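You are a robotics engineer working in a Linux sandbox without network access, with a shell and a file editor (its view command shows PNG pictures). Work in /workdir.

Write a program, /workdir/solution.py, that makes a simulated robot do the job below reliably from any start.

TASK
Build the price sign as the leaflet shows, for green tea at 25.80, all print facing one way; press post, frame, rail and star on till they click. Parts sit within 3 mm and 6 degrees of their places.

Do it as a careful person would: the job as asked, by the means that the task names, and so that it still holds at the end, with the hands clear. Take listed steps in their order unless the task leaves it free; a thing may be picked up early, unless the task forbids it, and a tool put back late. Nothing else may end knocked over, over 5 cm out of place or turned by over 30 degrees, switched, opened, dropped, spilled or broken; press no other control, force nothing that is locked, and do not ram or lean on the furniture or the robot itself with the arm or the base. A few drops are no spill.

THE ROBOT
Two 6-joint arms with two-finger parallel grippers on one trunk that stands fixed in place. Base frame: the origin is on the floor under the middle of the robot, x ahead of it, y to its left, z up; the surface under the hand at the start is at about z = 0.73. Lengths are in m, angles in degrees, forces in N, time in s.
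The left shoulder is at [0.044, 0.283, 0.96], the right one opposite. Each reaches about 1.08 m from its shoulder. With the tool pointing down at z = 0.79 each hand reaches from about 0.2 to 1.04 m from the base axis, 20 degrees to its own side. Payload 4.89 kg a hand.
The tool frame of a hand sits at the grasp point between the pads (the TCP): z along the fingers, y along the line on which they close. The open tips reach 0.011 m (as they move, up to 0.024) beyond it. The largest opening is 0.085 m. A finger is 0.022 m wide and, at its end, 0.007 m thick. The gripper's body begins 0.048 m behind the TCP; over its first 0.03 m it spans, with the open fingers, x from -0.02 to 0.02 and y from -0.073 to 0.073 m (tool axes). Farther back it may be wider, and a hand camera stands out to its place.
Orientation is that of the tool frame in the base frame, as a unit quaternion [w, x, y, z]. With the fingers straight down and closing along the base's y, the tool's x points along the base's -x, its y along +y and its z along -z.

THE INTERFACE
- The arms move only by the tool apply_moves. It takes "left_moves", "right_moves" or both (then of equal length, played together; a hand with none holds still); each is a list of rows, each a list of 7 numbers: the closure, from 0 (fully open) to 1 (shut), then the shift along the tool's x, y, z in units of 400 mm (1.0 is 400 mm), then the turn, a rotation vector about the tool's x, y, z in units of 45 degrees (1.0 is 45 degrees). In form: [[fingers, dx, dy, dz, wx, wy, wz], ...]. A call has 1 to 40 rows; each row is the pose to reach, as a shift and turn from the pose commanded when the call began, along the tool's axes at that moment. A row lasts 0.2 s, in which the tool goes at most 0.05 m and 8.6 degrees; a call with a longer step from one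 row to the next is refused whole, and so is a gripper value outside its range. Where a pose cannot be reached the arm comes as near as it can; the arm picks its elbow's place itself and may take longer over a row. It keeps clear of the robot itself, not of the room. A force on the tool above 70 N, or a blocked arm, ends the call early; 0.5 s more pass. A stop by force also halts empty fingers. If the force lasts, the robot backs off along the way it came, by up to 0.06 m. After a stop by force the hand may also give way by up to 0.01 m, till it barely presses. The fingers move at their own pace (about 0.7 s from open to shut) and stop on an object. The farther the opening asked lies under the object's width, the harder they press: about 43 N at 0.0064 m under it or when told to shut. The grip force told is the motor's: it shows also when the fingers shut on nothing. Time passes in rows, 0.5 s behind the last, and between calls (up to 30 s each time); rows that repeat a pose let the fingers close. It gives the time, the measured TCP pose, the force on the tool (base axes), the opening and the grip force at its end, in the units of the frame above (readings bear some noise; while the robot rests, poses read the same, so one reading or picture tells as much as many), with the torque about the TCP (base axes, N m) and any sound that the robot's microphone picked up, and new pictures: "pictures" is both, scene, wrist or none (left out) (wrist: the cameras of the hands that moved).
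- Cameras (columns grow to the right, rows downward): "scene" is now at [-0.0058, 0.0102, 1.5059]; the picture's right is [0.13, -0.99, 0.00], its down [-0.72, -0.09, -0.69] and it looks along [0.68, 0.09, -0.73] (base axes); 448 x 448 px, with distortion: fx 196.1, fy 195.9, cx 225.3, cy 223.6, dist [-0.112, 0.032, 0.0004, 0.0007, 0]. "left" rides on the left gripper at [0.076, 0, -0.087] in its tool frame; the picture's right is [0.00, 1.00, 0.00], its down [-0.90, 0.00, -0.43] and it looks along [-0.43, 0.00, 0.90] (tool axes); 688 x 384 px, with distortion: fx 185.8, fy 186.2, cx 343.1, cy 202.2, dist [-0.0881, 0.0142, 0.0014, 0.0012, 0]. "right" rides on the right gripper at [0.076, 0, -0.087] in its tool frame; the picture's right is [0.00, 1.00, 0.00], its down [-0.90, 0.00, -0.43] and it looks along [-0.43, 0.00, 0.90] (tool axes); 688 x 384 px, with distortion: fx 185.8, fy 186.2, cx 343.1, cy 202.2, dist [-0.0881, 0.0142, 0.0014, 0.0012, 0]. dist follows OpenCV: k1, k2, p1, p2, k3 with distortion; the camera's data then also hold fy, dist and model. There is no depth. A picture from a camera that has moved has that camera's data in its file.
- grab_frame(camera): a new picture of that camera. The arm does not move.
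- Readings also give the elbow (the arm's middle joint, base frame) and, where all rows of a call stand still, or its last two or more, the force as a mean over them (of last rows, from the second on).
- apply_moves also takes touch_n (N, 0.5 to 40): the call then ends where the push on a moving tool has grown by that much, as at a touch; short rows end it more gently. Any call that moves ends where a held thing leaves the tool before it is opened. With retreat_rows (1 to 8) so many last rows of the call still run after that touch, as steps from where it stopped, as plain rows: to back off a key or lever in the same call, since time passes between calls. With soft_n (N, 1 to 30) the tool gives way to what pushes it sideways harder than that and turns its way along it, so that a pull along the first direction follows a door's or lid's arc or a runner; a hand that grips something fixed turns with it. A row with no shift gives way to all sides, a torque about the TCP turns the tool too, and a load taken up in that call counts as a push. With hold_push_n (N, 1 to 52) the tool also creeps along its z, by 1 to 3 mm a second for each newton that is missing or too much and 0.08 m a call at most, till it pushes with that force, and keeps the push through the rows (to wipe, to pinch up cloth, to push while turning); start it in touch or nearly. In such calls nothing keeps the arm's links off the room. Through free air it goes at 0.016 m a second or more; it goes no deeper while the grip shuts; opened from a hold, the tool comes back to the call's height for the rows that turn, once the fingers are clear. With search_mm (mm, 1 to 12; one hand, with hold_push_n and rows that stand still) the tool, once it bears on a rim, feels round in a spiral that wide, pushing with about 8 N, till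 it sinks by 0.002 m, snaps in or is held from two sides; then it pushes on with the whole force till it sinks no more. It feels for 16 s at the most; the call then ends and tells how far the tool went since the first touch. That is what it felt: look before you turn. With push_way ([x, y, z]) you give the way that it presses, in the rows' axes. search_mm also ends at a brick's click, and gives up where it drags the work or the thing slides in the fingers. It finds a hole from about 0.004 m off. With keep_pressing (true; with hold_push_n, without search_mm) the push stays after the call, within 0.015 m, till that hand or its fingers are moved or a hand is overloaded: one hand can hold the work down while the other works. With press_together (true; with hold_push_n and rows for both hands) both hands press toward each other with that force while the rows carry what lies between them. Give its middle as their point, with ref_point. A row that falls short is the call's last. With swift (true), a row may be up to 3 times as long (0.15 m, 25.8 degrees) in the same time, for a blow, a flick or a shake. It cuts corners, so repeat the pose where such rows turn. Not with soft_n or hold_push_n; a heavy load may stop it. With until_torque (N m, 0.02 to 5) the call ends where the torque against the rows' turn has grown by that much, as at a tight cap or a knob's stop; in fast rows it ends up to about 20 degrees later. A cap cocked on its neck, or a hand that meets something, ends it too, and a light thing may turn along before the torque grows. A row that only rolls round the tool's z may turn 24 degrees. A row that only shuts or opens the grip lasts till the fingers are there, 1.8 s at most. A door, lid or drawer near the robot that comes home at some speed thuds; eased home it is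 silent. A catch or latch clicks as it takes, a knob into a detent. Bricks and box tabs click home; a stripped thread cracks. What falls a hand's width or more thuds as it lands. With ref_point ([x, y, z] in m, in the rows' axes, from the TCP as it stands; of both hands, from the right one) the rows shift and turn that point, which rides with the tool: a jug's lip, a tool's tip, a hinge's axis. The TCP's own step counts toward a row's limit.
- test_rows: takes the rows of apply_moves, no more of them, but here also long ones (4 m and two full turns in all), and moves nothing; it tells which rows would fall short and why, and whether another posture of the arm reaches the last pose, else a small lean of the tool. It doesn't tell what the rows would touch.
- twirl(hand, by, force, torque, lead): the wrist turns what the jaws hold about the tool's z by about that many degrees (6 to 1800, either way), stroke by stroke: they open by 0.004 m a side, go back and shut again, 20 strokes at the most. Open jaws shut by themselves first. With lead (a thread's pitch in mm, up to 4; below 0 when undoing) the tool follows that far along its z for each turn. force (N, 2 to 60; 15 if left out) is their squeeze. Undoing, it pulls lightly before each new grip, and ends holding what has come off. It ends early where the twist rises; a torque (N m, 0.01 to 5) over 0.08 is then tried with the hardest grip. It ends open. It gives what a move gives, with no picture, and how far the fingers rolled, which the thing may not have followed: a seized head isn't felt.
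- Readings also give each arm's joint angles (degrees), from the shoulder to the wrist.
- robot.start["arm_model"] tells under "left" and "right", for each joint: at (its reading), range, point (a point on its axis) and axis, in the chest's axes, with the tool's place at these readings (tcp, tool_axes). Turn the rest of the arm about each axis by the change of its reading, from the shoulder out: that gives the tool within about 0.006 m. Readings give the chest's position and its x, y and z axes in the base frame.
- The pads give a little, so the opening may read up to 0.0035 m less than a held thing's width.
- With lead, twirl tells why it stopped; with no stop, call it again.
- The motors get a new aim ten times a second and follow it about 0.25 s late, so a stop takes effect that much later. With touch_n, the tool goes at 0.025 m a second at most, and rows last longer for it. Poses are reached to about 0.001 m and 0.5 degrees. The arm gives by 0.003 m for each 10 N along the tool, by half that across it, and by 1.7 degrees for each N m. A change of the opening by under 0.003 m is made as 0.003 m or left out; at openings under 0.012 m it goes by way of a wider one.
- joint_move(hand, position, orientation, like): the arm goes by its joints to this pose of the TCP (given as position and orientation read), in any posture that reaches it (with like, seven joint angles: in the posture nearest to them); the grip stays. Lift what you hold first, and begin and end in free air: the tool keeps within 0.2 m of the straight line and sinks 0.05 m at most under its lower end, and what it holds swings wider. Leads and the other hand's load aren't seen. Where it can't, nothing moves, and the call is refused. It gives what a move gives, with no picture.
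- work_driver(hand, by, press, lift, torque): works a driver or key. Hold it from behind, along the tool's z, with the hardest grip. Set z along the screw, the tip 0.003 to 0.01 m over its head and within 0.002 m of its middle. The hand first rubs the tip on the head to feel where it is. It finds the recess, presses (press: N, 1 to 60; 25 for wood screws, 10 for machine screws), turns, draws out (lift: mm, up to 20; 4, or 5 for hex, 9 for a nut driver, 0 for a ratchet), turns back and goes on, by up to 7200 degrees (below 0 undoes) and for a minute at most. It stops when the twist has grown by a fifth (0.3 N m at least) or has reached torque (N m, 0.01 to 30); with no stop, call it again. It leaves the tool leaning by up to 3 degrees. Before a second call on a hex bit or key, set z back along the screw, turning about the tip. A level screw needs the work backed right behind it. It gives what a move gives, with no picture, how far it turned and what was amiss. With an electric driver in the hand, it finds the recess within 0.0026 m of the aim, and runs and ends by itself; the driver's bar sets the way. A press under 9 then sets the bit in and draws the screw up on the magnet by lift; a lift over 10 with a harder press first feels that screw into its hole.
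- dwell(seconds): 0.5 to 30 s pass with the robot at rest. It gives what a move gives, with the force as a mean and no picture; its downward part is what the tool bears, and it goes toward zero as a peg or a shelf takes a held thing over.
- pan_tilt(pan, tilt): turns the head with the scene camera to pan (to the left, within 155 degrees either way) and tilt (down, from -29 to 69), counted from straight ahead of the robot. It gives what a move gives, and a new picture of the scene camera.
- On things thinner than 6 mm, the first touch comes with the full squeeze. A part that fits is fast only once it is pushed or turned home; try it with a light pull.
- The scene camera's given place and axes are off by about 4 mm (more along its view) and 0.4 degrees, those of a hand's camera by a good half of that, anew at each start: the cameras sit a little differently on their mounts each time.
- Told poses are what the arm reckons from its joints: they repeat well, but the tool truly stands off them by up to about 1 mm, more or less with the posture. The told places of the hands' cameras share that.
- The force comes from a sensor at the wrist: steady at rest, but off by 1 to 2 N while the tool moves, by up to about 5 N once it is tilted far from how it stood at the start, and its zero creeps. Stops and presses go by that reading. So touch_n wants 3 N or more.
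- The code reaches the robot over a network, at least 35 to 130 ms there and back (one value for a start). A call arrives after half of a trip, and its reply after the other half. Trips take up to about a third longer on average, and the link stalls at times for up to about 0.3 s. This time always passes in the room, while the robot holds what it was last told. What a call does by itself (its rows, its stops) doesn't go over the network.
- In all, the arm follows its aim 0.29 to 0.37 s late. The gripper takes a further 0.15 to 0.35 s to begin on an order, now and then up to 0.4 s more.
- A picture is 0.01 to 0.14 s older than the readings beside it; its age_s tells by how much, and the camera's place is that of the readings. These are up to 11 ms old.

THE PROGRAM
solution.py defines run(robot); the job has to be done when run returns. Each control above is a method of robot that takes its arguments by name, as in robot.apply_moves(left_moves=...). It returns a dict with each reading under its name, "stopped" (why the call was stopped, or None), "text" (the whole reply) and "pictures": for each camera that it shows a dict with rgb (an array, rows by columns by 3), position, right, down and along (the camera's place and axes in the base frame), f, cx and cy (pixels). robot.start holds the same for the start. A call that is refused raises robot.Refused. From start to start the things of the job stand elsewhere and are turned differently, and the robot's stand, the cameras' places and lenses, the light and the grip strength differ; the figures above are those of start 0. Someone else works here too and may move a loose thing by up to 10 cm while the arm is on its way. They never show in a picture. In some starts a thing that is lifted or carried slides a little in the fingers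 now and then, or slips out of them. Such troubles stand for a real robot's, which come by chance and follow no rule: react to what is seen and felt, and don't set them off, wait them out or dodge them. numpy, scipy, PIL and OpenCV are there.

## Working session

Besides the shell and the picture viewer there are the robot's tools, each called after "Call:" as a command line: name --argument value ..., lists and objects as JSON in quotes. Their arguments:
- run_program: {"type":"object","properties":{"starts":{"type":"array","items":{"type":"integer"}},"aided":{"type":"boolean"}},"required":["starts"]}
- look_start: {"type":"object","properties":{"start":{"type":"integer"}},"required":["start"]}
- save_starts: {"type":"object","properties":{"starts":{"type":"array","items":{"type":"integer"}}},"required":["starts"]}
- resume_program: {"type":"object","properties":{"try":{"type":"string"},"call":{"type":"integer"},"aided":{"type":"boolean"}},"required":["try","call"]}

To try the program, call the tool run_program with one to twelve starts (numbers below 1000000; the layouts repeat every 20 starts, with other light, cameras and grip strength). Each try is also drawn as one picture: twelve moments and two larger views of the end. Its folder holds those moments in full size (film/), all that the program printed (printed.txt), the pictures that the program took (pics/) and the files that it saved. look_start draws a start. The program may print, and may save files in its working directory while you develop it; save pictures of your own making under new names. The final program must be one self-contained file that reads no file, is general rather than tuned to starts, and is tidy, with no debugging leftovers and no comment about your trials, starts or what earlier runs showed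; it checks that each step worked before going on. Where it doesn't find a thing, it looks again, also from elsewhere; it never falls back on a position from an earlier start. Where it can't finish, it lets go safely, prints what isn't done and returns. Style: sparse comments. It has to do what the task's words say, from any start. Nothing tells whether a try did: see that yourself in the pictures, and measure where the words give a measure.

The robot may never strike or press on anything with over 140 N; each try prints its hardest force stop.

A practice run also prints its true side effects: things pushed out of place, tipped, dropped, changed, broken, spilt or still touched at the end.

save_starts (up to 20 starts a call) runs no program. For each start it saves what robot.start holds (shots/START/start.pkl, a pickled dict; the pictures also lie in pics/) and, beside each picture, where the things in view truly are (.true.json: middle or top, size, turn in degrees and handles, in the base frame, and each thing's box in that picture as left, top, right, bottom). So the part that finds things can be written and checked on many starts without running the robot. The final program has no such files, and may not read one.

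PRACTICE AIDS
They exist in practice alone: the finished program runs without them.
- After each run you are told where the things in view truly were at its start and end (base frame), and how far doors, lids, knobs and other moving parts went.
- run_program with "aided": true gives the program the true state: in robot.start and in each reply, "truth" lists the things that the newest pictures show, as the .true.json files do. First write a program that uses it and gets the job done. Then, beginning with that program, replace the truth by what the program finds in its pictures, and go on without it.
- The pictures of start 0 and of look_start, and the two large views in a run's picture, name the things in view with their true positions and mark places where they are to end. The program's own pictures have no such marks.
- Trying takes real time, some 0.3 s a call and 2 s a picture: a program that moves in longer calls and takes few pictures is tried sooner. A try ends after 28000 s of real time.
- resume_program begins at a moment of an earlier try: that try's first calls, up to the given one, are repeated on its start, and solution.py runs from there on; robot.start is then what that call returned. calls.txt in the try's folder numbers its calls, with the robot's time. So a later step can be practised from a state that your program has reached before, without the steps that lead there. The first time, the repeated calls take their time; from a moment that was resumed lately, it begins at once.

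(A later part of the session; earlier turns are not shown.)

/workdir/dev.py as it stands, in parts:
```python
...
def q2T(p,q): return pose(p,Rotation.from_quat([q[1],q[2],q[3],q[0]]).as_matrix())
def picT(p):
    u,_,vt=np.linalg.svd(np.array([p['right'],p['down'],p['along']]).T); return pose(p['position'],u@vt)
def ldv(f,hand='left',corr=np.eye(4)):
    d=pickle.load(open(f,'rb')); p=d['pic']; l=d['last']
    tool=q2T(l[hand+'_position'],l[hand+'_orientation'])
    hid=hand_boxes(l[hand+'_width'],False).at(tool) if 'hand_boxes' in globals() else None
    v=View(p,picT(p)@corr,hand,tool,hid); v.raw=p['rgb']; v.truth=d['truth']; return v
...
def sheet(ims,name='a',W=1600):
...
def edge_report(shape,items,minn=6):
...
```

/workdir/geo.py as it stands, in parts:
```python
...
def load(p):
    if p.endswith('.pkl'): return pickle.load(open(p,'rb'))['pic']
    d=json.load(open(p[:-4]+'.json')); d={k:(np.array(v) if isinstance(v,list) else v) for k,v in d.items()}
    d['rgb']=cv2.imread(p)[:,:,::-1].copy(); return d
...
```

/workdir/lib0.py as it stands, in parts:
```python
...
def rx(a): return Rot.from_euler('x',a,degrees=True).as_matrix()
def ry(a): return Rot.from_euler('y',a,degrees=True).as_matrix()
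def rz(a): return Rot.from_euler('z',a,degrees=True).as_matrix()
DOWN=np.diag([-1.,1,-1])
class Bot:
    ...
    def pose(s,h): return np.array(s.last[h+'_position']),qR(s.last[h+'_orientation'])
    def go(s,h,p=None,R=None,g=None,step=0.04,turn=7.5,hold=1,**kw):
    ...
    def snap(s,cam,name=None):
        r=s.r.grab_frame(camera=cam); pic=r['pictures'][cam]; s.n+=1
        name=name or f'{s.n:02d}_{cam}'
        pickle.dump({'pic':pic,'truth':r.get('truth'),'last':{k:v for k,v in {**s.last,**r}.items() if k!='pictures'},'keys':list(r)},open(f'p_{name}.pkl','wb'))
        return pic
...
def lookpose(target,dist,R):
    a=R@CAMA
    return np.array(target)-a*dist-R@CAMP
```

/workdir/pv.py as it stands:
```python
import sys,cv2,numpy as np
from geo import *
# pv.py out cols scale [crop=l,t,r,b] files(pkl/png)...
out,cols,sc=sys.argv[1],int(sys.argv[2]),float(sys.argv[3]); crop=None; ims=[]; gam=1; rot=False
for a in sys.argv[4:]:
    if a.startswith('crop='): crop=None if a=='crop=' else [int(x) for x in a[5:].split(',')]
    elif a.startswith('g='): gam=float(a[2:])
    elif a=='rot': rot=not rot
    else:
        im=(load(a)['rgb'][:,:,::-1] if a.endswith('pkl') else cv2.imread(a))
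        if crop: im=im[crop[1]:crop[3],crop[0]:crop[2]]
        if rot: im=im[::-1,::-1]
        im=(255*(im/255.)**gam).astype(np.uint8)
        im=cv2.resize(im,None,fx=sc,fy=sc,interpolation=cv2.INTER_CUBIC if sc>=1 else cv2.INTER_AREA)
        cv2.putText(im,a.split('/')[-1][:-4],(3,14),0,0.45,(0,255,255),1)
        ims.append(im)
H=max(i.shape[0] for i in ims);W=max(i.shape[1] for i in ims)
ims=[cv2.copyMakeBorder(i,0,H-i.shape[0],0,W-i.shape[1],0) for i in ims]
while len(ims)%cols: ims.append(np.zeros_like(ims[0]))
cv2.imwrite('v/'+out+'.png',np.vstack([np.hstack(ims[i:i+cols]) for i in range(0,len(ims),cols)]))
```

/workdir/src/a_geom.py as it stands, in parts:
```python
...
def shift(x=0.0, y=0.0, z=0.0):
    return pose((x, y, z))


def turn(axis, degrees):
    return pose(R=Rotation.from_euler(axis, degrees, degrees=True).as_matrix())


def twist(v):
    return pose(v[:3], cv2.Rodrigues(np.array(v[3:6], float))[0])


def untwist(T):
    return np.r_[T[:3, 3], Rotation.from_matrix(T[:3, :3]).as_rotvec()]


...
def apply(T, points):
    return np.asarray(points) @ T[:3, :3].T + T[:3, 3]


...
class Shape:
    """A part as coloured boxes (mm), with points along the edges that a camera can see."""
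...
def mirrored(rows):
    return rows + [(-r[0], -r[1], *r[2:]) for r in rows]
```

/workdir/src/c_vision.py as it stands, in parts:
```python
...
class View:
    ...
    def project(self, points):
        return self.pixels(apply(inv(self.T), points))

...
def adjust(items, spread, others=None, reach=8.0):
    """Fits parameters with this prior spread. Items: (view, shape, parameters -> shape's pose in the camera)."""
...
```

View /workdir/v/a.png

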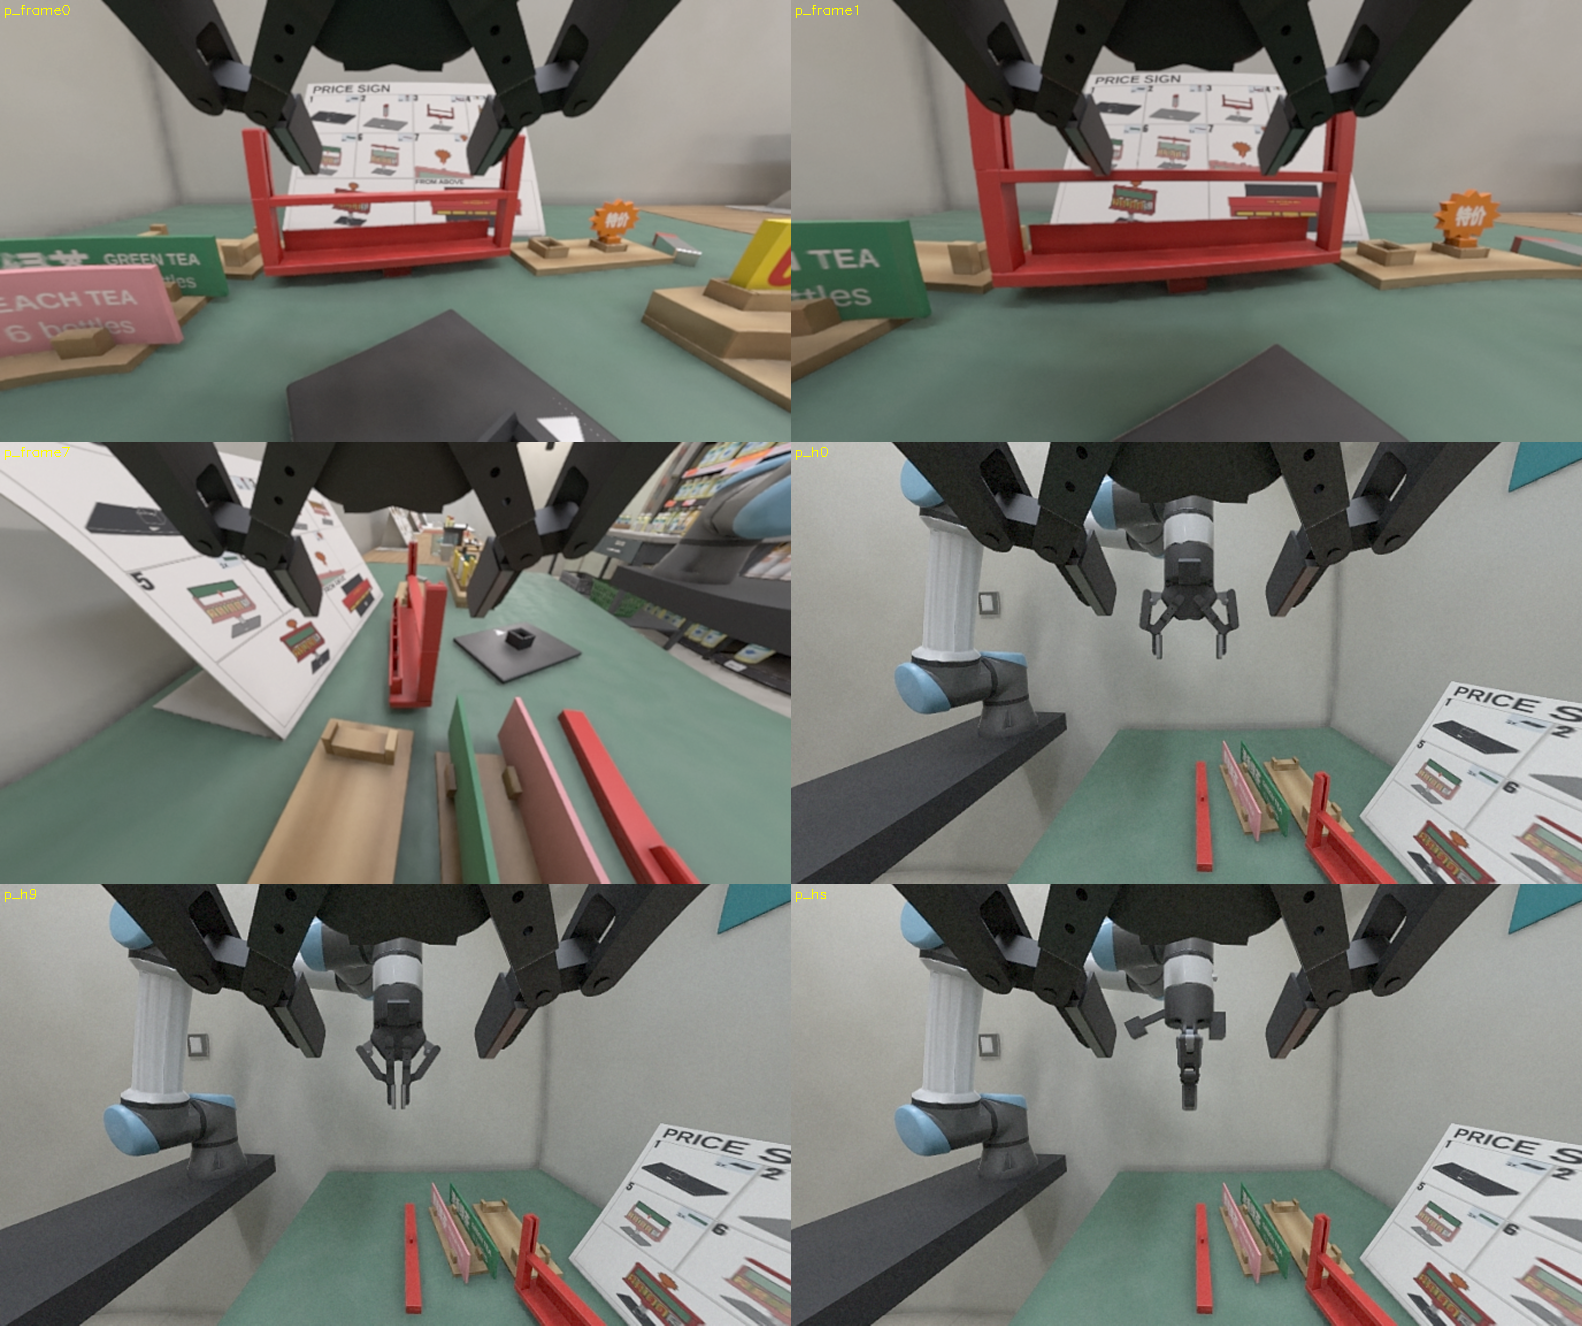

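```bash
cd /workdir; cat >> dev.py <<'E'
def rect(v,T,ax,val,ur,vr,res=0.25,gam=0.7,tick=10,flip=False):
    # plane of T's frame: ax = 'xz' etc, the third coordinate = val (mm)
    a=np.arange(ur[0],ur[1],res); b=np.arange(vr[1],vr[0],-res)
    P=np.full((len(b),len(a),3),float(val)); P[...,'xyz'.index(ax[0])]=a[None]; P[...,'xyz'.index(ax[1])]=b[:,None]
    m=v.project(apply(T,P*MM)).astype(np.float32)
    im=cv2.remap((255*(getattr(v,'raw',v.rgb)/255.)**gam).astype(np.uint8),m[...,0],m[...,1],cv2.INTER_CUBIC)
    if tick:
        for u in np.arange(np.ceil(ur[0]/tick)*tick,ur[1],tick):
            x=int(round((u-ur[0])/res))
            if u%(2*tick)==0 or tick/res>30: cv2.putText(im,'%d'%u,(x-8,10),0,0.35,(255,255,0),1)
            for w in np.arange(np.ceil(vr[0]/tick)*tick,vr[1],tick):
                y=int(round((vr[1]-w)/res)); cv2.drawMarker(im,(x,y),(0,255,255),0,3)
        for w in np.arange(np.ceil(vr[0]/tick)*tick,vr[1],tick): cv2.putText(im,'%d'%w,(0,int((vr[1]-w)/res)+3),0,0.35,(255,255,0),1)
    return im
E
cat > t2.py <<'E'
from dev import *
R='runs/006_start17/'
foot=Shape([(-90,90,-60,60,0,8,'black')],[([(-10,-36,9),(10,-36,9),(0,-53,9)],(0,0,1),'white')])
Tf=shift(0.646,-0.043,0.73)@turn('z',31)
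vs=[ldv(R+f'p_foot{i}.pkl') for i in range(4)]
items=[(v,foot,(lambda x,v=v: inv(v.T@twist(x[:6]))@Tf@twist(x[6:12]))) for v in vs]
x,q,C,_=adjust(items,[.003]*3+[.005]*3+[.003,.003,.0003,.0005,.0005,.02]);print(q)
print(x.reshape(-1,6)*[1e3,1e3,1e3,57.3,57.3,57.3])
for v in vs: print(untwist(inv(v.tool)@v.T))
cl=twist(x[:6]); np.save('cl17.npy',cl)
vs=[ldv(R+f'p_frame{i}.pkl',corr=cl) for i in range(8)]
T=shift(0.828,-0.003,0.73)@turn('z',100)
rows=mirrored([(116,128,6,22,20,147,'red')])+[(-128,128,-23,23,14,20,'red'),(-116,116,6,22,83,89,'red')]
fr=Shape(rows)
sheet([rect(vs[0],T,'xz',22,(-145,145),(-15,160),0.3),rect(vs[1],T,'xz',13,(-45,45),(-15,40),0.15),rect(vs[4],T,'xy',147,(-140,-100),(-5,35),0.1,tick=5),rect(vs[5],T,'xy',147,(100,140),(-5,35),0.1,tick=5),rect(vs[7],T,'yz',-128,(-40,40),(0,155),0.3)])
E
python3 t2.py
```

```text
0.39543008216131975
[[-0.4314 -0.6068 -2.3158 -0.2716 -0.1678 -0.0499]
 [-1.2147 -0.2231 -0.1944  0.0025  0.0045  0.2268]]
[ 0.0751 -0.0011 -0.086  -0.3507 -0.3496  1.5438]
[ 0.0757 -0.0011 -0.0859 -0.3477 -0.3493  1.5448]
[ 0.0744  0.0001 -0.0858 -0.3479 -0.3509  1.5447]
[ 0.0765 -0.0001 -0.0861 -0.3466 -0.3494  1.5434]
```

View /workdir/v/a.png

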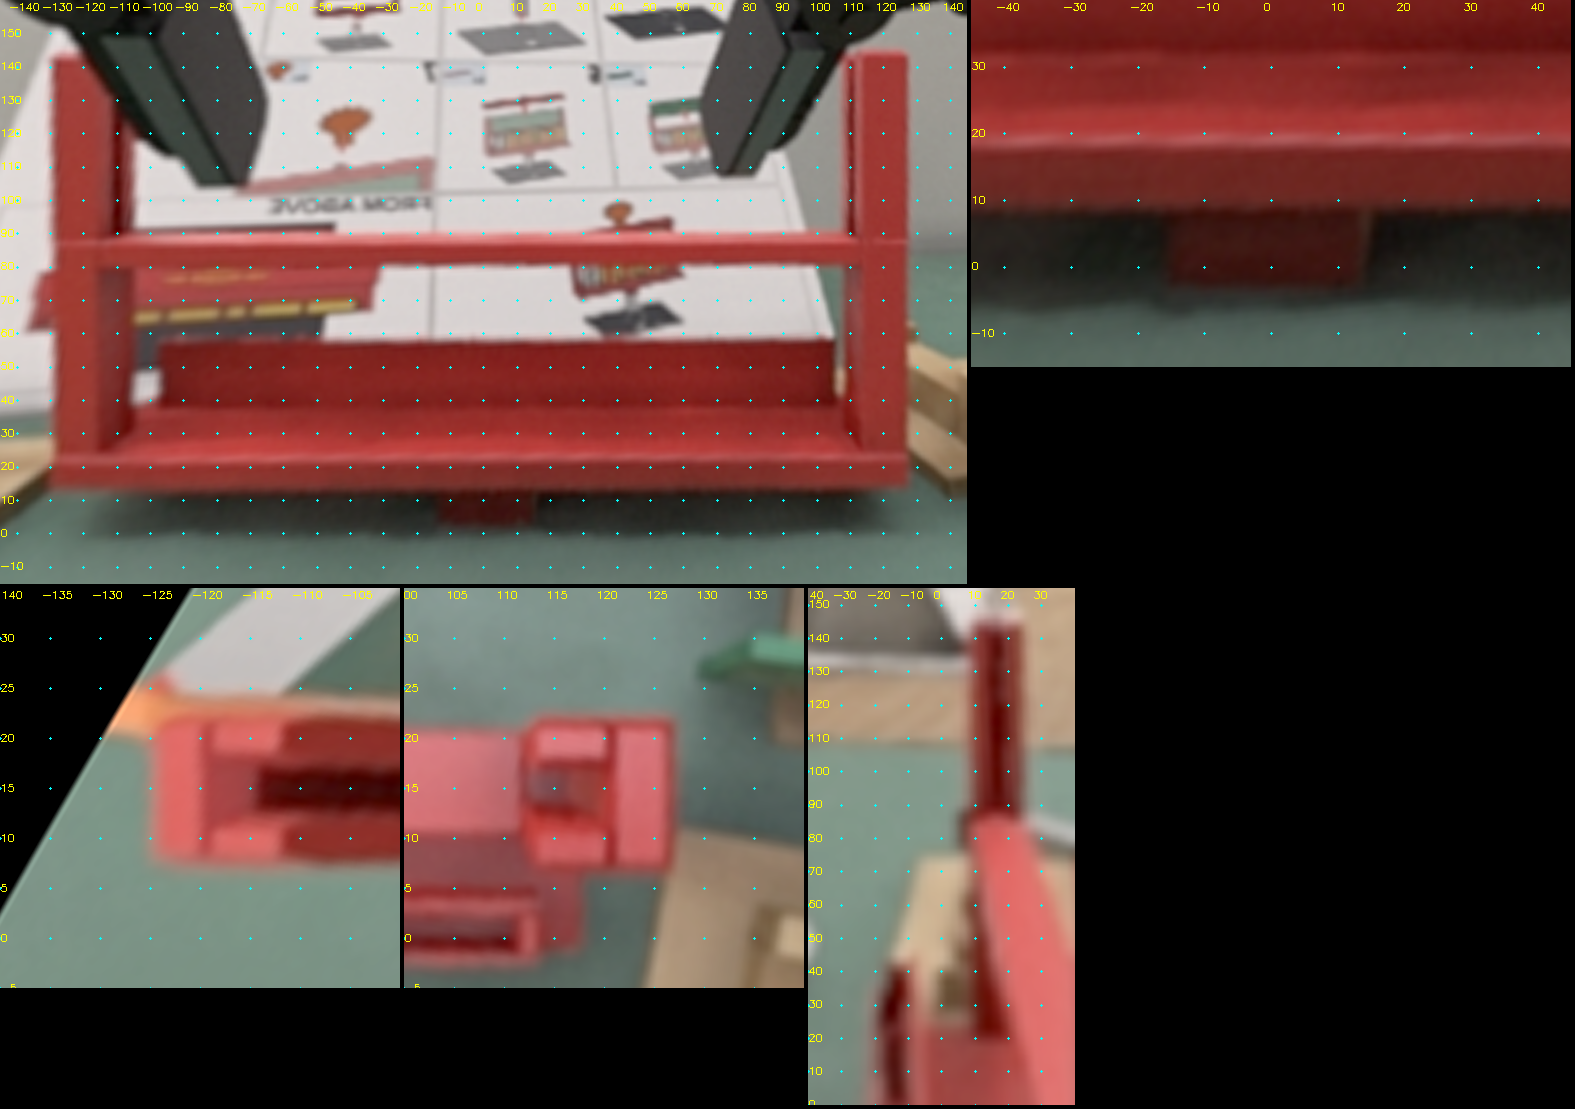

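```bash
cd /workdir; cat > t3.py <<'E'
from dev import *
for R,names in (('runs/006_start17/',[f'foot{i}' for i in range(4)]+[f'frame{i}' for i in range(8)]+['f8','cards0','cards1','cards2','g0','g3','g5','g7']),):
    for n in names:
        v=ldv(R+f'p_{n}.pkl')
        a=np.radians(25.5)
        M=pose((0.076,0,-0.087),np.array([[0,1,0],[-np.cos(a),0,-np.sin(a)],[-np.sin(a),0,np.cos(a)]]).T)
        D=v.T@inv(v.tool@M)
        print(n,v.tool[:3,3],(v.T[:3,3]-(v.tool@M)[:3,3])*1000,untwist(inv(v.tool@M)@v.T)*[1e3,1e3,1e3,57.3,57.3,57.3])
for s in range(6):
    d=pickle.load(open(f'shots/{s}/start.pkl','rb'))
    for h in HANDS:
        t=q2T(d[h+'_position'],d[h+'_orientation']); print(s,h,untwist(inv(t@M)@picT(d['pictures'][h]))*[1e3,1e3,1e3,57.3,57.3,57.3],(picT(d['pictures'][h])[:3,3]-(t@M)[:3,3])*1000)
print(pickle.load(open(R+'p_foot0.pkl','rb'))['last']['text'],pickle.load(open(R+'p_foot0.pkl','rb'))['last']['taken'])
E
python3 t3.py
```

```text
foot0 [ 0.6723 -0.0429  0.8017] [ 0.4933 -1.1194 -1.2728] [-1.118   0.372   1.3146 -0.0794  0.0211  0.0903]
foot1 [ 0.6369 -0.0433  0.8059] [ 0.4644 -1.1192 -1.0664] [-1.1148 -0.2499  1.1403  0.0468 -0.0859  0.1119]
foot2 [ 0.6484 -0.0568  0.8049] [ 0.3486 -1.2756 -1.4779] [ 0.1171  0.8807  1.773  -0.0202 -0.1344  0.1026]
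foot3 [ 0.6488 -0.0294  0.8047] [-0.0061 -0.6885 -0.7665] [-0.1196 -0.8606  0.5537  0.0795 -0.1096  0.0191]
frame0 [ 0.7304 -0.0023  0.8568] [ 0.1014 -1.1064 -0.8   ] [-1.1079 -0.7469  0.2984  0.0097 -0.0439 -0.0659]
frame1 [ 0.7849 -0.003   0.8285] [ 0.4269 -1.27   -0.7114] [-1.2702 -0.6312  0.5381 -0.0643 -0.0552  0.0119]
frame2 [ 0.7791 -0.0028  0.8804] [ 0.2845 -1.1771 -0.8272] [-1.179  -0.4647  0.738   0.0271 -0.0819  0.0497]
frame3 [ 0.8293 -0.0025  0.8907] [ 0.056  -1.376  -0.9661] [-1.3782 -0.2513  0.9314  0.0238 -0.1025  0.1036]
frame4 [0.8445 0.112  0.8823] [ 0.4827 -1.2484 -1.3589] [-1.2432  0.2325  1.4278  0.024  -0.0062  0.0513]
frame5 [0.8433 0.1028 0.8824] [ 0.0827 -1.0484 -1.3589] [-1.0446 -0.1615  1.3547 -0.0704 -0.0166  0.0101]
frame6 [0.8263 0.1067 0.8935] [ 0.2245 -1.3913 -1.3807] [-0.0279  0.677   1.8529  0.0011 -0.1104  0.1324]
frame7 [0.8151 0.1685 0.8865] [ 0.146  -1.3567 -0.7261] [-0.0842  0.1724  1.5338 -0.015  -0.0729  0.0532]
f8 [0.8    0.0199 1.0002] [-0.0823 -1.425  -1.0943] [-0.3373  0.7859  1.5822  0.0137 -0.0051  0.0945]
cards0 [0.6744 0.2612 0.8456] [ 0.2572 -1.0711 -0.9212] [-1.073  -0.6109  0.7331  0.0602 -0.0821  0.0123]
cards1 [0.753  0.2599 0.8413] [-0.0702 -1.505  -1.2244] [-1.5099 -0.192   1.2052 -0.0288  0.0575  0.0555]
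cards2 [0.7252 0.2692 0.8642] [ 0.232  -1.3238 -1.0249] [-0.2302  0.7497  1.4972  0.0147 -0.0091  0.07  ]
g0 [0.6002 0.2999 1.05  ] [ 0.4515 -0.9453 -1.3032] [-0.9419 -0.1531  1.373  -0.0128 -0.019   0.1407]
g3 [0.6002 0.2999 1.05  ] [ 0.4515 -0.9453 -1.3032] [-0.9419 -0.1531  1.373  -0.0102 -0.019   0.1378]
g5 [0.6002 0.2999 1.05  ] [ 0.4515 -1.0453 -1.3032] [-1.0419 -0.1536  1.3732 -0.0102 -0.019   0.1378]
g7 [0.6002 0.2999 1.05  ] [ 0.4515 -1.0453 -1.3032] [-1.0419 -0.1536  1.3732 -0.0128 -0.019   0.1378]
0 left [-0.8    -1.2345  0.9623 -0.0323 -0.0314 -0.0093] [-0.7 -0.8 -1.4]
0 right [-0.1     0.2277  0.2194  0.0009 -0.0356 -0.0565] [ 0.3 -0.1 -0.1]
1 left [ 0.3    -1.198   0.5877  0.0259 -0.0565  0.0356] [-0.8262  0.3    -1.0478]
1 right [ 0.3     0.2666 -0.0944  0.0369 -0.0727  0.0412] [0.2 0.3 0.2]
2 left [ 0.4    -1.0623  0.6012  0.0189  0.0059  0.0555] [-0.7  0.4 -1. ]
2 right [ 0.0522 -0.0473 -0.1333 -0.0043  0.0134  0.1568] [-0.1002  0.052   0.1   ]
3 left [ 0.5    -1.3761  0.5623 -0.0606 -0.0182  0.065 ] [-1.   0.5 -1.1]
3 right [ 0.048  -0.0894  0.0149  0.0196 -0.0088  0.0338] [-0.0743  0.0482 -0.0518]
4 left [-0.5    -1.0571  0.9879  0.0847 -0.0355 -0.0444] [-0.5262 -0.5    -1.3478]
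4 right [-0.1234  0.3955 -0.3651  0.0625  0.0314  0.0421] [ 0.2   -0.122  0.5  ]
5 left [ 0.7    -0.9721  0.6443  0.0342  0.0197 -0.0462] [-0.6  0.7 -1. ]
5 right [-0.2499  0.215  -0.5089  0.0025  0.1215 -0.0559] [-0.0262 -0.2477  0.5529]
taken 
```

```bash
cd /workdir; cat >> dev.py <<'E'
def rawfit(shape,T,vs,spread=[.003]*3+[.02]*3,reach=8,others=None):
    x,q,C,_=adjust([(v,shape,(lambda x,v=v: inv(v.T)@T@twist(x))) for v in vs],spread,others,reach); return T@twist(x),q
E
cat > t2.py <<'E'
from dev import *
R='runs/006_start17/'
rows=mirrored([(113,128,6.5,21.5,22,146,'red')])+[(-128,128,-23,22,14,22,'red'),(-113,113,6.5,21.5,81,87,'red'),(-14,14,-14,14,0,14,'red'),(-116,116,-22.5,-9.5,22,42,'red')]
fr=Shape(rows,step=3)
vs=[ldv(R+f'p_frame{i}.pkl') for i in range(8)]
T=shift(0.828,-0.003,0.73)@turn('z',100)
v9=[ldv(f'runs/005_start9/p_frame{i}.pkl') for i in range(6)]
T9=shift(0.683,0.311,0.74)@turn('z',-94)
out=[]
for vs,T in ((vs,T),(v9,T9)):
    items=[(v,fr,(lambda x,v=v: inv(v.T@twist(x[:6]))@T@twist(x[6:12]))) for v in vs]
    x,q,C,_=adjust(items,[.002]*3+[.004]*3+[.003,.003,.003,.005,.005,.02]);print(q,x.reshape(-1,6)*[1e3,1e3,1e3,57.3,57.3,57.3])
    for v in vs: v.T=v.T@twist(x[:6])
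    T=T@twist(x[6:]); out.append((vs,T))
edge_report(fr,[(v,inv(v.T)@T) for vs,T in out for v in vs],5)
pickle.dump([([v.T for v in vs],T) for vs,T in out],open('fr.pkl','wb'))
(vs,T),(v9,T9)=out
sheet([rect(v9[1],T9,'xy',42,(-135,135),(-32,0),0.17),rect(v9[4],T9,'xy',42,(-135,135),(-32,0),0.17),rect(v9[0],T9,'xz',-22.5,(-135,135),(5,55),0.17),rect(vs[5],T,'xy',146,(105,135),(0,28),0.08,tick=5),rect(v9[3],T9,'xy',146,(105,135),(0,28),0.08,tick=5),rect(v9[2],T9,'xy',146,(-135,-105),(0,28),0.08,tick=5)])
E
python3 t2.py
```

```text
0.5658911612058936 [[-1.0504 -0.7813 -2.184  -0.2366  0.0216  0.1196]
 [-0.5392  1.001   0.0558 -0.1493 -0.1309 -0.2668]]
0.5317404102497928 [[-1.2687 -0.5559 -0.7984  0.4668 -0.1187 -0.0638]
 [-0.6222 -2.345  -1.1847  0.1208  0.0001  0.1994]]
z [-128.     6.5    0. ] -> [-127.9    6.4    0. ] sd [0.1 0.1 0. ] n 175 / 256
z [-128.    21.5    0. ] -> [-127.1   21.7    0. ] sd [0.2 0.2 0. ] n 106 / 128
z [-128.   22.    0.] -> [-127.1   22.6    0. ] sd [0.6 0.5 0. ] n 10 / 12
z [-116.   -22.5    0. ] -> [-116.4  -22.9    0. ] sd [0.6 0.6 0. ] n 5 / 21
z [-116.    -9.5    0. ] -> [-117.4   -9.4    0. ] sd [0.3 0.3 0. ] n 23 / 36
z [-113.     6.5    0. ] -> [-113.5    6.3    0. ] sd [0.1 0.1 0. ] n 176 / 371
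z [-113.    21.5    0. ] -> [-113.7   21.6    0. ] sd [0.1 0.1 0. ] n 187 / 297
z [113.    6.5   0. ] -> [113.5   6.5   0. ] sd [0.1 0.1 0. ] n 152 / 351
z [113.   21.5   0. ] -> [113.5  21.3   0. ] sd [0.1 0.1 0. ] n 110 / 231
z [116.  -22.5   0. ] -> [116.7 -22.9   0. ] sd [0.4 0.2 0. ] n 17 / 35
z [116.   -9.5   0. ] -> [117.4  -9.3   0. ] sd [0.3 0.2 0. ] n 19 / 50
z [128. -23.   0.] -> [127.8 -22.5   0. ] sd [0.5 0.4 0. ] n 8 / 15
z [128.    6.5   0. ] -> [127.4   6.1   0. ] sd [0.1 0.1 0. ] n 175 / 256
z [128.   21.5   0. ] -> [127.7  21.7   0. ] sd [0.1 0.1 0. ] n 180 / 192
z [128.  22.   0.] -> [127.7  22.3   0. ] sd [0.3 0.4 0. ] n 14 / 18
y [-128.    0.   22.] -> [-127.9    0.    23.1] sd [0.2 0.  0.3] n 45 / 79
y [-128.    0.  146.] -> [-127.4    0.   146.1] sd [0.2 0.  0.1] n 25 / 54
y [-116.    0.   42.] -> [-116.6    0.    42.5] sd [0.4 0.  0.5] n 12 / 56
y [-113.    0.  146.] -> [-113.4    0.   145.7] sd [0.3 0.  0.2] n 18 / 70
y [113.   0. 146.] -> [113.6   0.  145.6] sd [0.1 0.  0.2] n 17 / 70
y [116.   0.  42.] -> [116.3   0.   42.8] sd [0.2 0.  0.4] n 18 / 56
y [128.   0.  14.] -> [127.4   0.   13.7] sd [0.4 0.  0.6] n 16 / 30
y [128.   0.  22.] -> [127.9   0.   23.1] sd [0.1 0.  0.3] n 50 / 87
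y [128.   0. 146.] -> [127.9   0.  145.8] sd [0.1 0.  0.1] n 33 / 60
x [  0. -23.  14.] -> [  0.  -24.6  16.9] sd [0.  0.2 0.5] n 40 / 96
x [  0. -23.  22.] -> [  0.  -22.8  22.9] sd [0.  0.1 0.4] n 117 / 231
x [  0.  -22.5  42. ] -> [  0.  -22.7  42.4] sd [0.  0.  0.1] n 292 / 416
x [ 0.  -9.5 42. ] -> [ 0.  -9.3 42.3] sd [0.  0.  0.2] n 264 / 448
x [ 0.   6.5 81. ] -> [ 0.   6.7 80.2] sd [0.  0.1 0.2] n 197 / 256
x [ 0.   6.5 87. ] -> [ 0.   6.1 87.3] sd [0.  0.  0.1] n 329 / 416
x [  0.    6.5 146. ] -> [  0.    6.7 145.7] sd [0.  0.1 0.2] n 49 / 120
x [ 0. 14.  0.] -> [ 0.  14.7 -1.1] sd [0.  0.6 0.7] n 6 / 27
x [ 0.  21.5 81. ] -> [ 0.  20.5 80. ] sd [0.  0.1 0.1] n 79 / 128
x [ 0.  21.5 87. ] -> [ 0.  21.7 87.2] sd [0.  0.  0.1] n 368 / 426
x [  0.   21.5 146. ] -> [  0.   21.6 145.4] sd [0.  0.1 0.1] n 64 / 139
x [ 0. 22. 14.] -> [ 0.  22.1 14. ] sd [0.  0.1 0.1] n 116 / 128
x [ 0. 22. 22.] -> [ 0.  22.1 22.1] sd [0.  0.1 0.1] n 165 / 212
```

View /workdir/v/a.png

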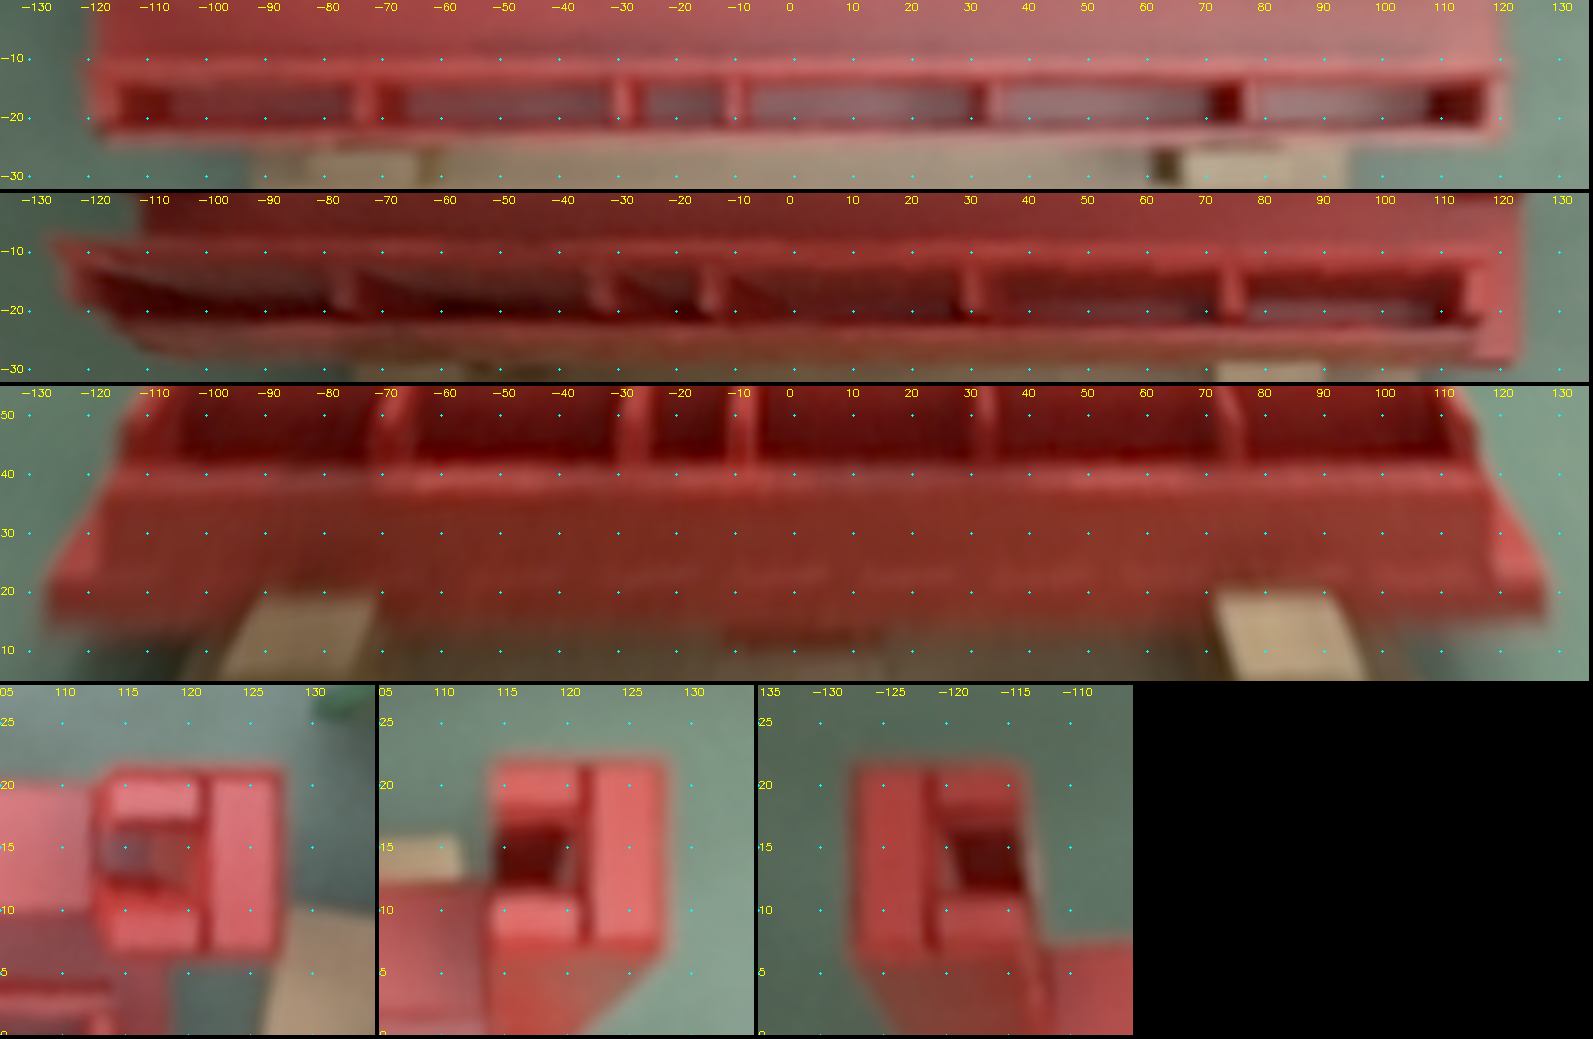

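```bash
cd /workdir
cat lib0.py > solution.py; cat >> solution.py <<'E'
def run(robot):
    b=Bot(robot)
    def G(w): return 1-w/0.085
    def rep(h,n): print(n,b.last[h+'_position'],b.last[h+'_width'],b.last[h+'_contact_force'],b.last[h+'_moment'],b.last[h+'_finger_force'])
    b.go('right',[0.5,-0.45,1.1],DOWN)
    R=rz(-96+90)@DOWN
    b.go('left',[0.664,0.111,0.85],R,g=G(0.055)); b.go('left',[0.664,0.111,0.767],R,touch_n=8); rep('left','at')
    b.go('left',g=1,hold=5); rep('left','grip')
    b.go('left',[0.664,0.111,0.797],R,hold=3); rep('left','lift')
    R=rz(-90)@DOWN
    b.go('left',[0.48,0.05,0.797],R,hold=3); rep('left','moved')
    b.go('left',[0.48,0.05,0.76],R,touch_n=6); rep('left','down'); print(b.last['text'][:200])
    b.go('left',g=G(0.055),hold=4); b.go('left',[0.48,0.05,1.0])
    def show(name,c,yaw,z,w,zs):
        R=rz(yaw)@DOWN
        b.go('left',[c[0],c[1],0.98],R,g=G(w)); b.go('left',[c[0],c[1],z+0.03],R); b.go('left',[c[0],c[1],z],R,touch_n=8); rep('left',name+' at')
        b.go('left',g=1,hold=5); rep('left','grip'); b.snap('left',name+'own0')
        b.go('left',[c[0],c[1],0.98],R,hold=2); rep('left','lift')
        for k,(Rs,p) in enumerate(((DOWN,[0.55,0.05,zs]),(rz(50)@DOWN,[0.55,0.05,zs]),(rz(90)@DOWN,[0.55,0.12,zs]),(rx(-55)@DOWN,[0.55,0.05,zs]))):
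            b.go('left',p,Rs,hold=2); b.snap('right',f'{name}{k}'); b.snap('left',f'{name}own{k+1}'); rep('left','show')
        b.go('left',[c[0],c[1],0.98],R,hold=2); b.go('left',[c[0],c[1],z+0.02],R); b.go('left',[c[0],c[1],z-0.004],R,touch_n=6); rep('left','back')
        b.go('left',g=G(w),hold=4); b.go('left',[c[0],c[1],1.0],R)
    Ro=rz(90)@ry(-65)@DOWN
    b.go('right',lookpose([0.55,0.05,0.94],0.2,Ro),Ro); print(b.last['text'])
    show('rail',(0.577,0.392),-84,0.757,0.045,1.0)
    show('frame',(0.812+0.014,0.321),-91,0.84,0.04,1.06)
E

```

```text
(no output)
```

Call:
run_program --starts '[3]' --aided true

```text
start 3: the program ran to its end; ended at 99 s after 56 calls; force stops 0; side effects: none; picture: runs/007_start3/film.png
truly, at the start (base frame, m): sign foot middle [0.664, 0.111, 0.746], turned -96.0 degrees; figure eight tile middle [0.606, -0.046, 0.768], turned -79.0 degrees; point tile middle [0.627, -0.152, 0.768], turned -79.0 degrees; figure two tile middle [0.637, -0.205, 0.768], turned -79.0 degrees; figure zero tile middle [0.665, -0.055, 0.79], turned -79.0 degrees; white currency tile middle [0.676, -0.112, 0.79], turned -79.0 degrees; figure five tile middle [0.699, -0.226, 0.79], turned -79.0 degrees; green tea card middle [0.714, 0.398, 0.766], turned -82.0 degrees; sign post middle [0.849, 0.133, 0.74], turned 76.0 degrees; sign frame middle [0.812, 0.321, 0.813], turned -91.0 degrees; top rail middle [0.577, 0.392, 0.743], turned -84.0 degrees; orange star middle [0.827, -0.169, 0.772], turned -90.0 degrees; peach tea card middle [0.665, 0.391, 0.766], turned -82.0 degrees; figure nine tile middle [0.687, -0.169, 0.79], turned -79.0 degrees; figure six tile middle [0.648, -0.258, 0.768], turned -79.0 degrees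; figure three tile middle [0.616, -0.099, 0.768], turned -79.0 degrees
truly, at the end (base frame, m): sign foot middle [0.48, 0.049, 0.746], turned -180.0 degrees; figure eight tile middle [0.606, -0.046, 0.768], turned -79.0 degrees; point tile middle [0.627, -0.152, 0.768], turned -79.0 degrees; figure two tile middle [0.637, -0.205, 0.768], turned -79.0 degrees; figure zero tile middle [0.665, -0.055, 0.79], turned -79.0 degrees; white currency tile middle [0.676, -0.112, 0.79], turned -79.0 degrees; figure five tile middle [0.699, -0.226, 0.79], turned -79.0 degrees; green tea card middle [0.714, 0.398, 0.766], turned -82.0 degrees; sign post middle [0.849, 0.133, 0.74], turned 76.0 degrees; sign frame middle [0.816, 0.322, 0.818], turned -91.0 degrees; top rail middle [0.577, 0.392, 0.743], turned -84.0 degrees; orange star middle [0.827, -0.169, 0.772], turned -90.0 degrees; figure three tile middle [0.616, -0.099, 0.768], turned -79.0 degrees; figure nine tile middle [0.687, -0.169, 0.79], turned -79.0 degrees; frame rest middle [0.813, 0.321, 0.747], turned -91.0 degrees; tile rack middle [0.654, -0.146, 0.752], turned -79.0 degrees
orce: [0.3, -0.5, -13.1]
left_moment: [0.0, -0.07, 0.0]
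left_width: 0.0307
left_finger_
time: 27.6
left_position: [0.48, 0.0499, 0.9997]
left_orientation: [-0.001, 0.707, 0.707, 0.002]
left_contact_force: [0.2, -0.5, -0.7]
left_moment: [0.07, 0.01, 0.0]
left_width: 0.0552
left_finger_force: 0.0
left_joint angles: [27.7, 10.3, 0.0, 100.0, 110.3, 90.3, -62.3]
left_elbow: [0.124, 0.3779, 1.3781]
right_position: [0.5498, -0.039, 0.9702]
right_orientation: [-0.379, 0.597, -0.596, -0.382]
right_contact_force: [-1.7, -1.9, -1.5]
right_moment: [0.23, -0.04, -0.29]
right_width: 0.0851
right_finger_force: 0.1
right_joint angles: [3.1, 20.0, 0.0, 119.6, 145.8, 25.0, -83.0]
right_elbow: [0.2048, -0.405, 1.3589]
right joints allow a turn about the tool's z of: [250.0, -90.0]
chest position: [0.0001, -0.0001, 0.9601]
chest axes: [[1.0, 0.0, -0.0001], [0.0, 1.0, 0.0], [0.0001, 0.0, 1.0]]
head pan, tilt: [12.5, 42.8]
rail at [0.5771, 0.3921, 0.7567] 0.0451 [0.3, 0.2, 0.1] [-0.03, 0.02, 0.01] 0.1
grip [0.5771, 0.3921, 0.7567] 0.0232 [0.4, 0.1, -0.1] [-0.04, 0.05, 0.01] 49.8
lift [0.5767, 0.392, 0.9803] 0.0232 [0.2, -0.4, -1.4] [0.07, 0.03, -0.02] 49.5
show [0.551, 0.0492, 1.0009] 0.0232 [0.0, 0.3, -1.4] [-0.03, 0.0, 0.0] 50.0
show [0.5498, 0.05, 0.9998] 0.0232 [0.1, 0.0, -0.8] [0.02, 0.02, 0.0] 49.8
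show [0.5499, 0.1206, 1.0001] 0.0232 [0.2, -0.8, -1.2] [0.12, 0.01, 0.0] 50.1
show [0.5505, 0.0499, 1.0003] 0.0232 [-0.2, -0.7, -0.7] [0.07, 0.08, 0.05] 49.6
STOP stopped in row 2 (left hand): the force on the tool changed by as much as was asked; the commanded pose now lies on the row's line, as far along as the tool got
back [0.5772, 0.3916, 0.7565] 0.0232 [0.3, -0.2, -0.2] [0.01, 0.03, 0.0] 49.8
frame at [0.826, 0.3212, 0.8404] 0.0403 [0.0, -0.4, -0.1] [0.06, -0.01, 0.0] 0.1
grip [0.826, 0.3213, 0.8405] 0.016 [0.3, -0.2, -0.1] [0.06, 0.02, 0.02] 49.4
lift [0.825, 0.321, 0.9803] 0.016 [-0.1, -0.2, -3.2] [0.03, -0.04, 0.01] 50.0
show [0.5496, 0.0507, 1.0598] 0.016 [0.4, 0.1, -2.5] [0.03, 0.07, 0.01] 49.8
show [0.5487, 0.0521, 1.0605] 0.0163 [-6.6, 7.3, 2.6] [0.25, 0.79, -0.96] 49.5
show [0.5498, 0.1179, 1.0591] 0.0176 [0.1, -0.8, -2.5] [0.14, 0.0, 0.0] 49.8
show [0.5507, 0.0502, 1.0595] 0.0176 [-0.4, -1.0, -1.6] [0.21, 0.05, 0.07] 50.4
STOP stopped in row 1 (left hand): the force on the tool changed by as much as was asked; the commanded pose now lies on the row's line, as far along as the tool got
back [0.8265, 0.3216, 0.851] 0.0176 [-0.4, -0.4, 0.3] [0.19, -0.05, 0.02] 50.1
```

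```bash
cd /workdir; R=runs/007_start3; python3 pv.py a 2 1.7 g=0.6 crop=110,40,580,260 rot $R/p_rail{0,2,3}.pkl $R/p_frame{0,2,3}.pkl rot crop=110,0,580,260 $R/p_railown1.pkl $R/p_frameown1.pkl
```

```text
(no output)
```

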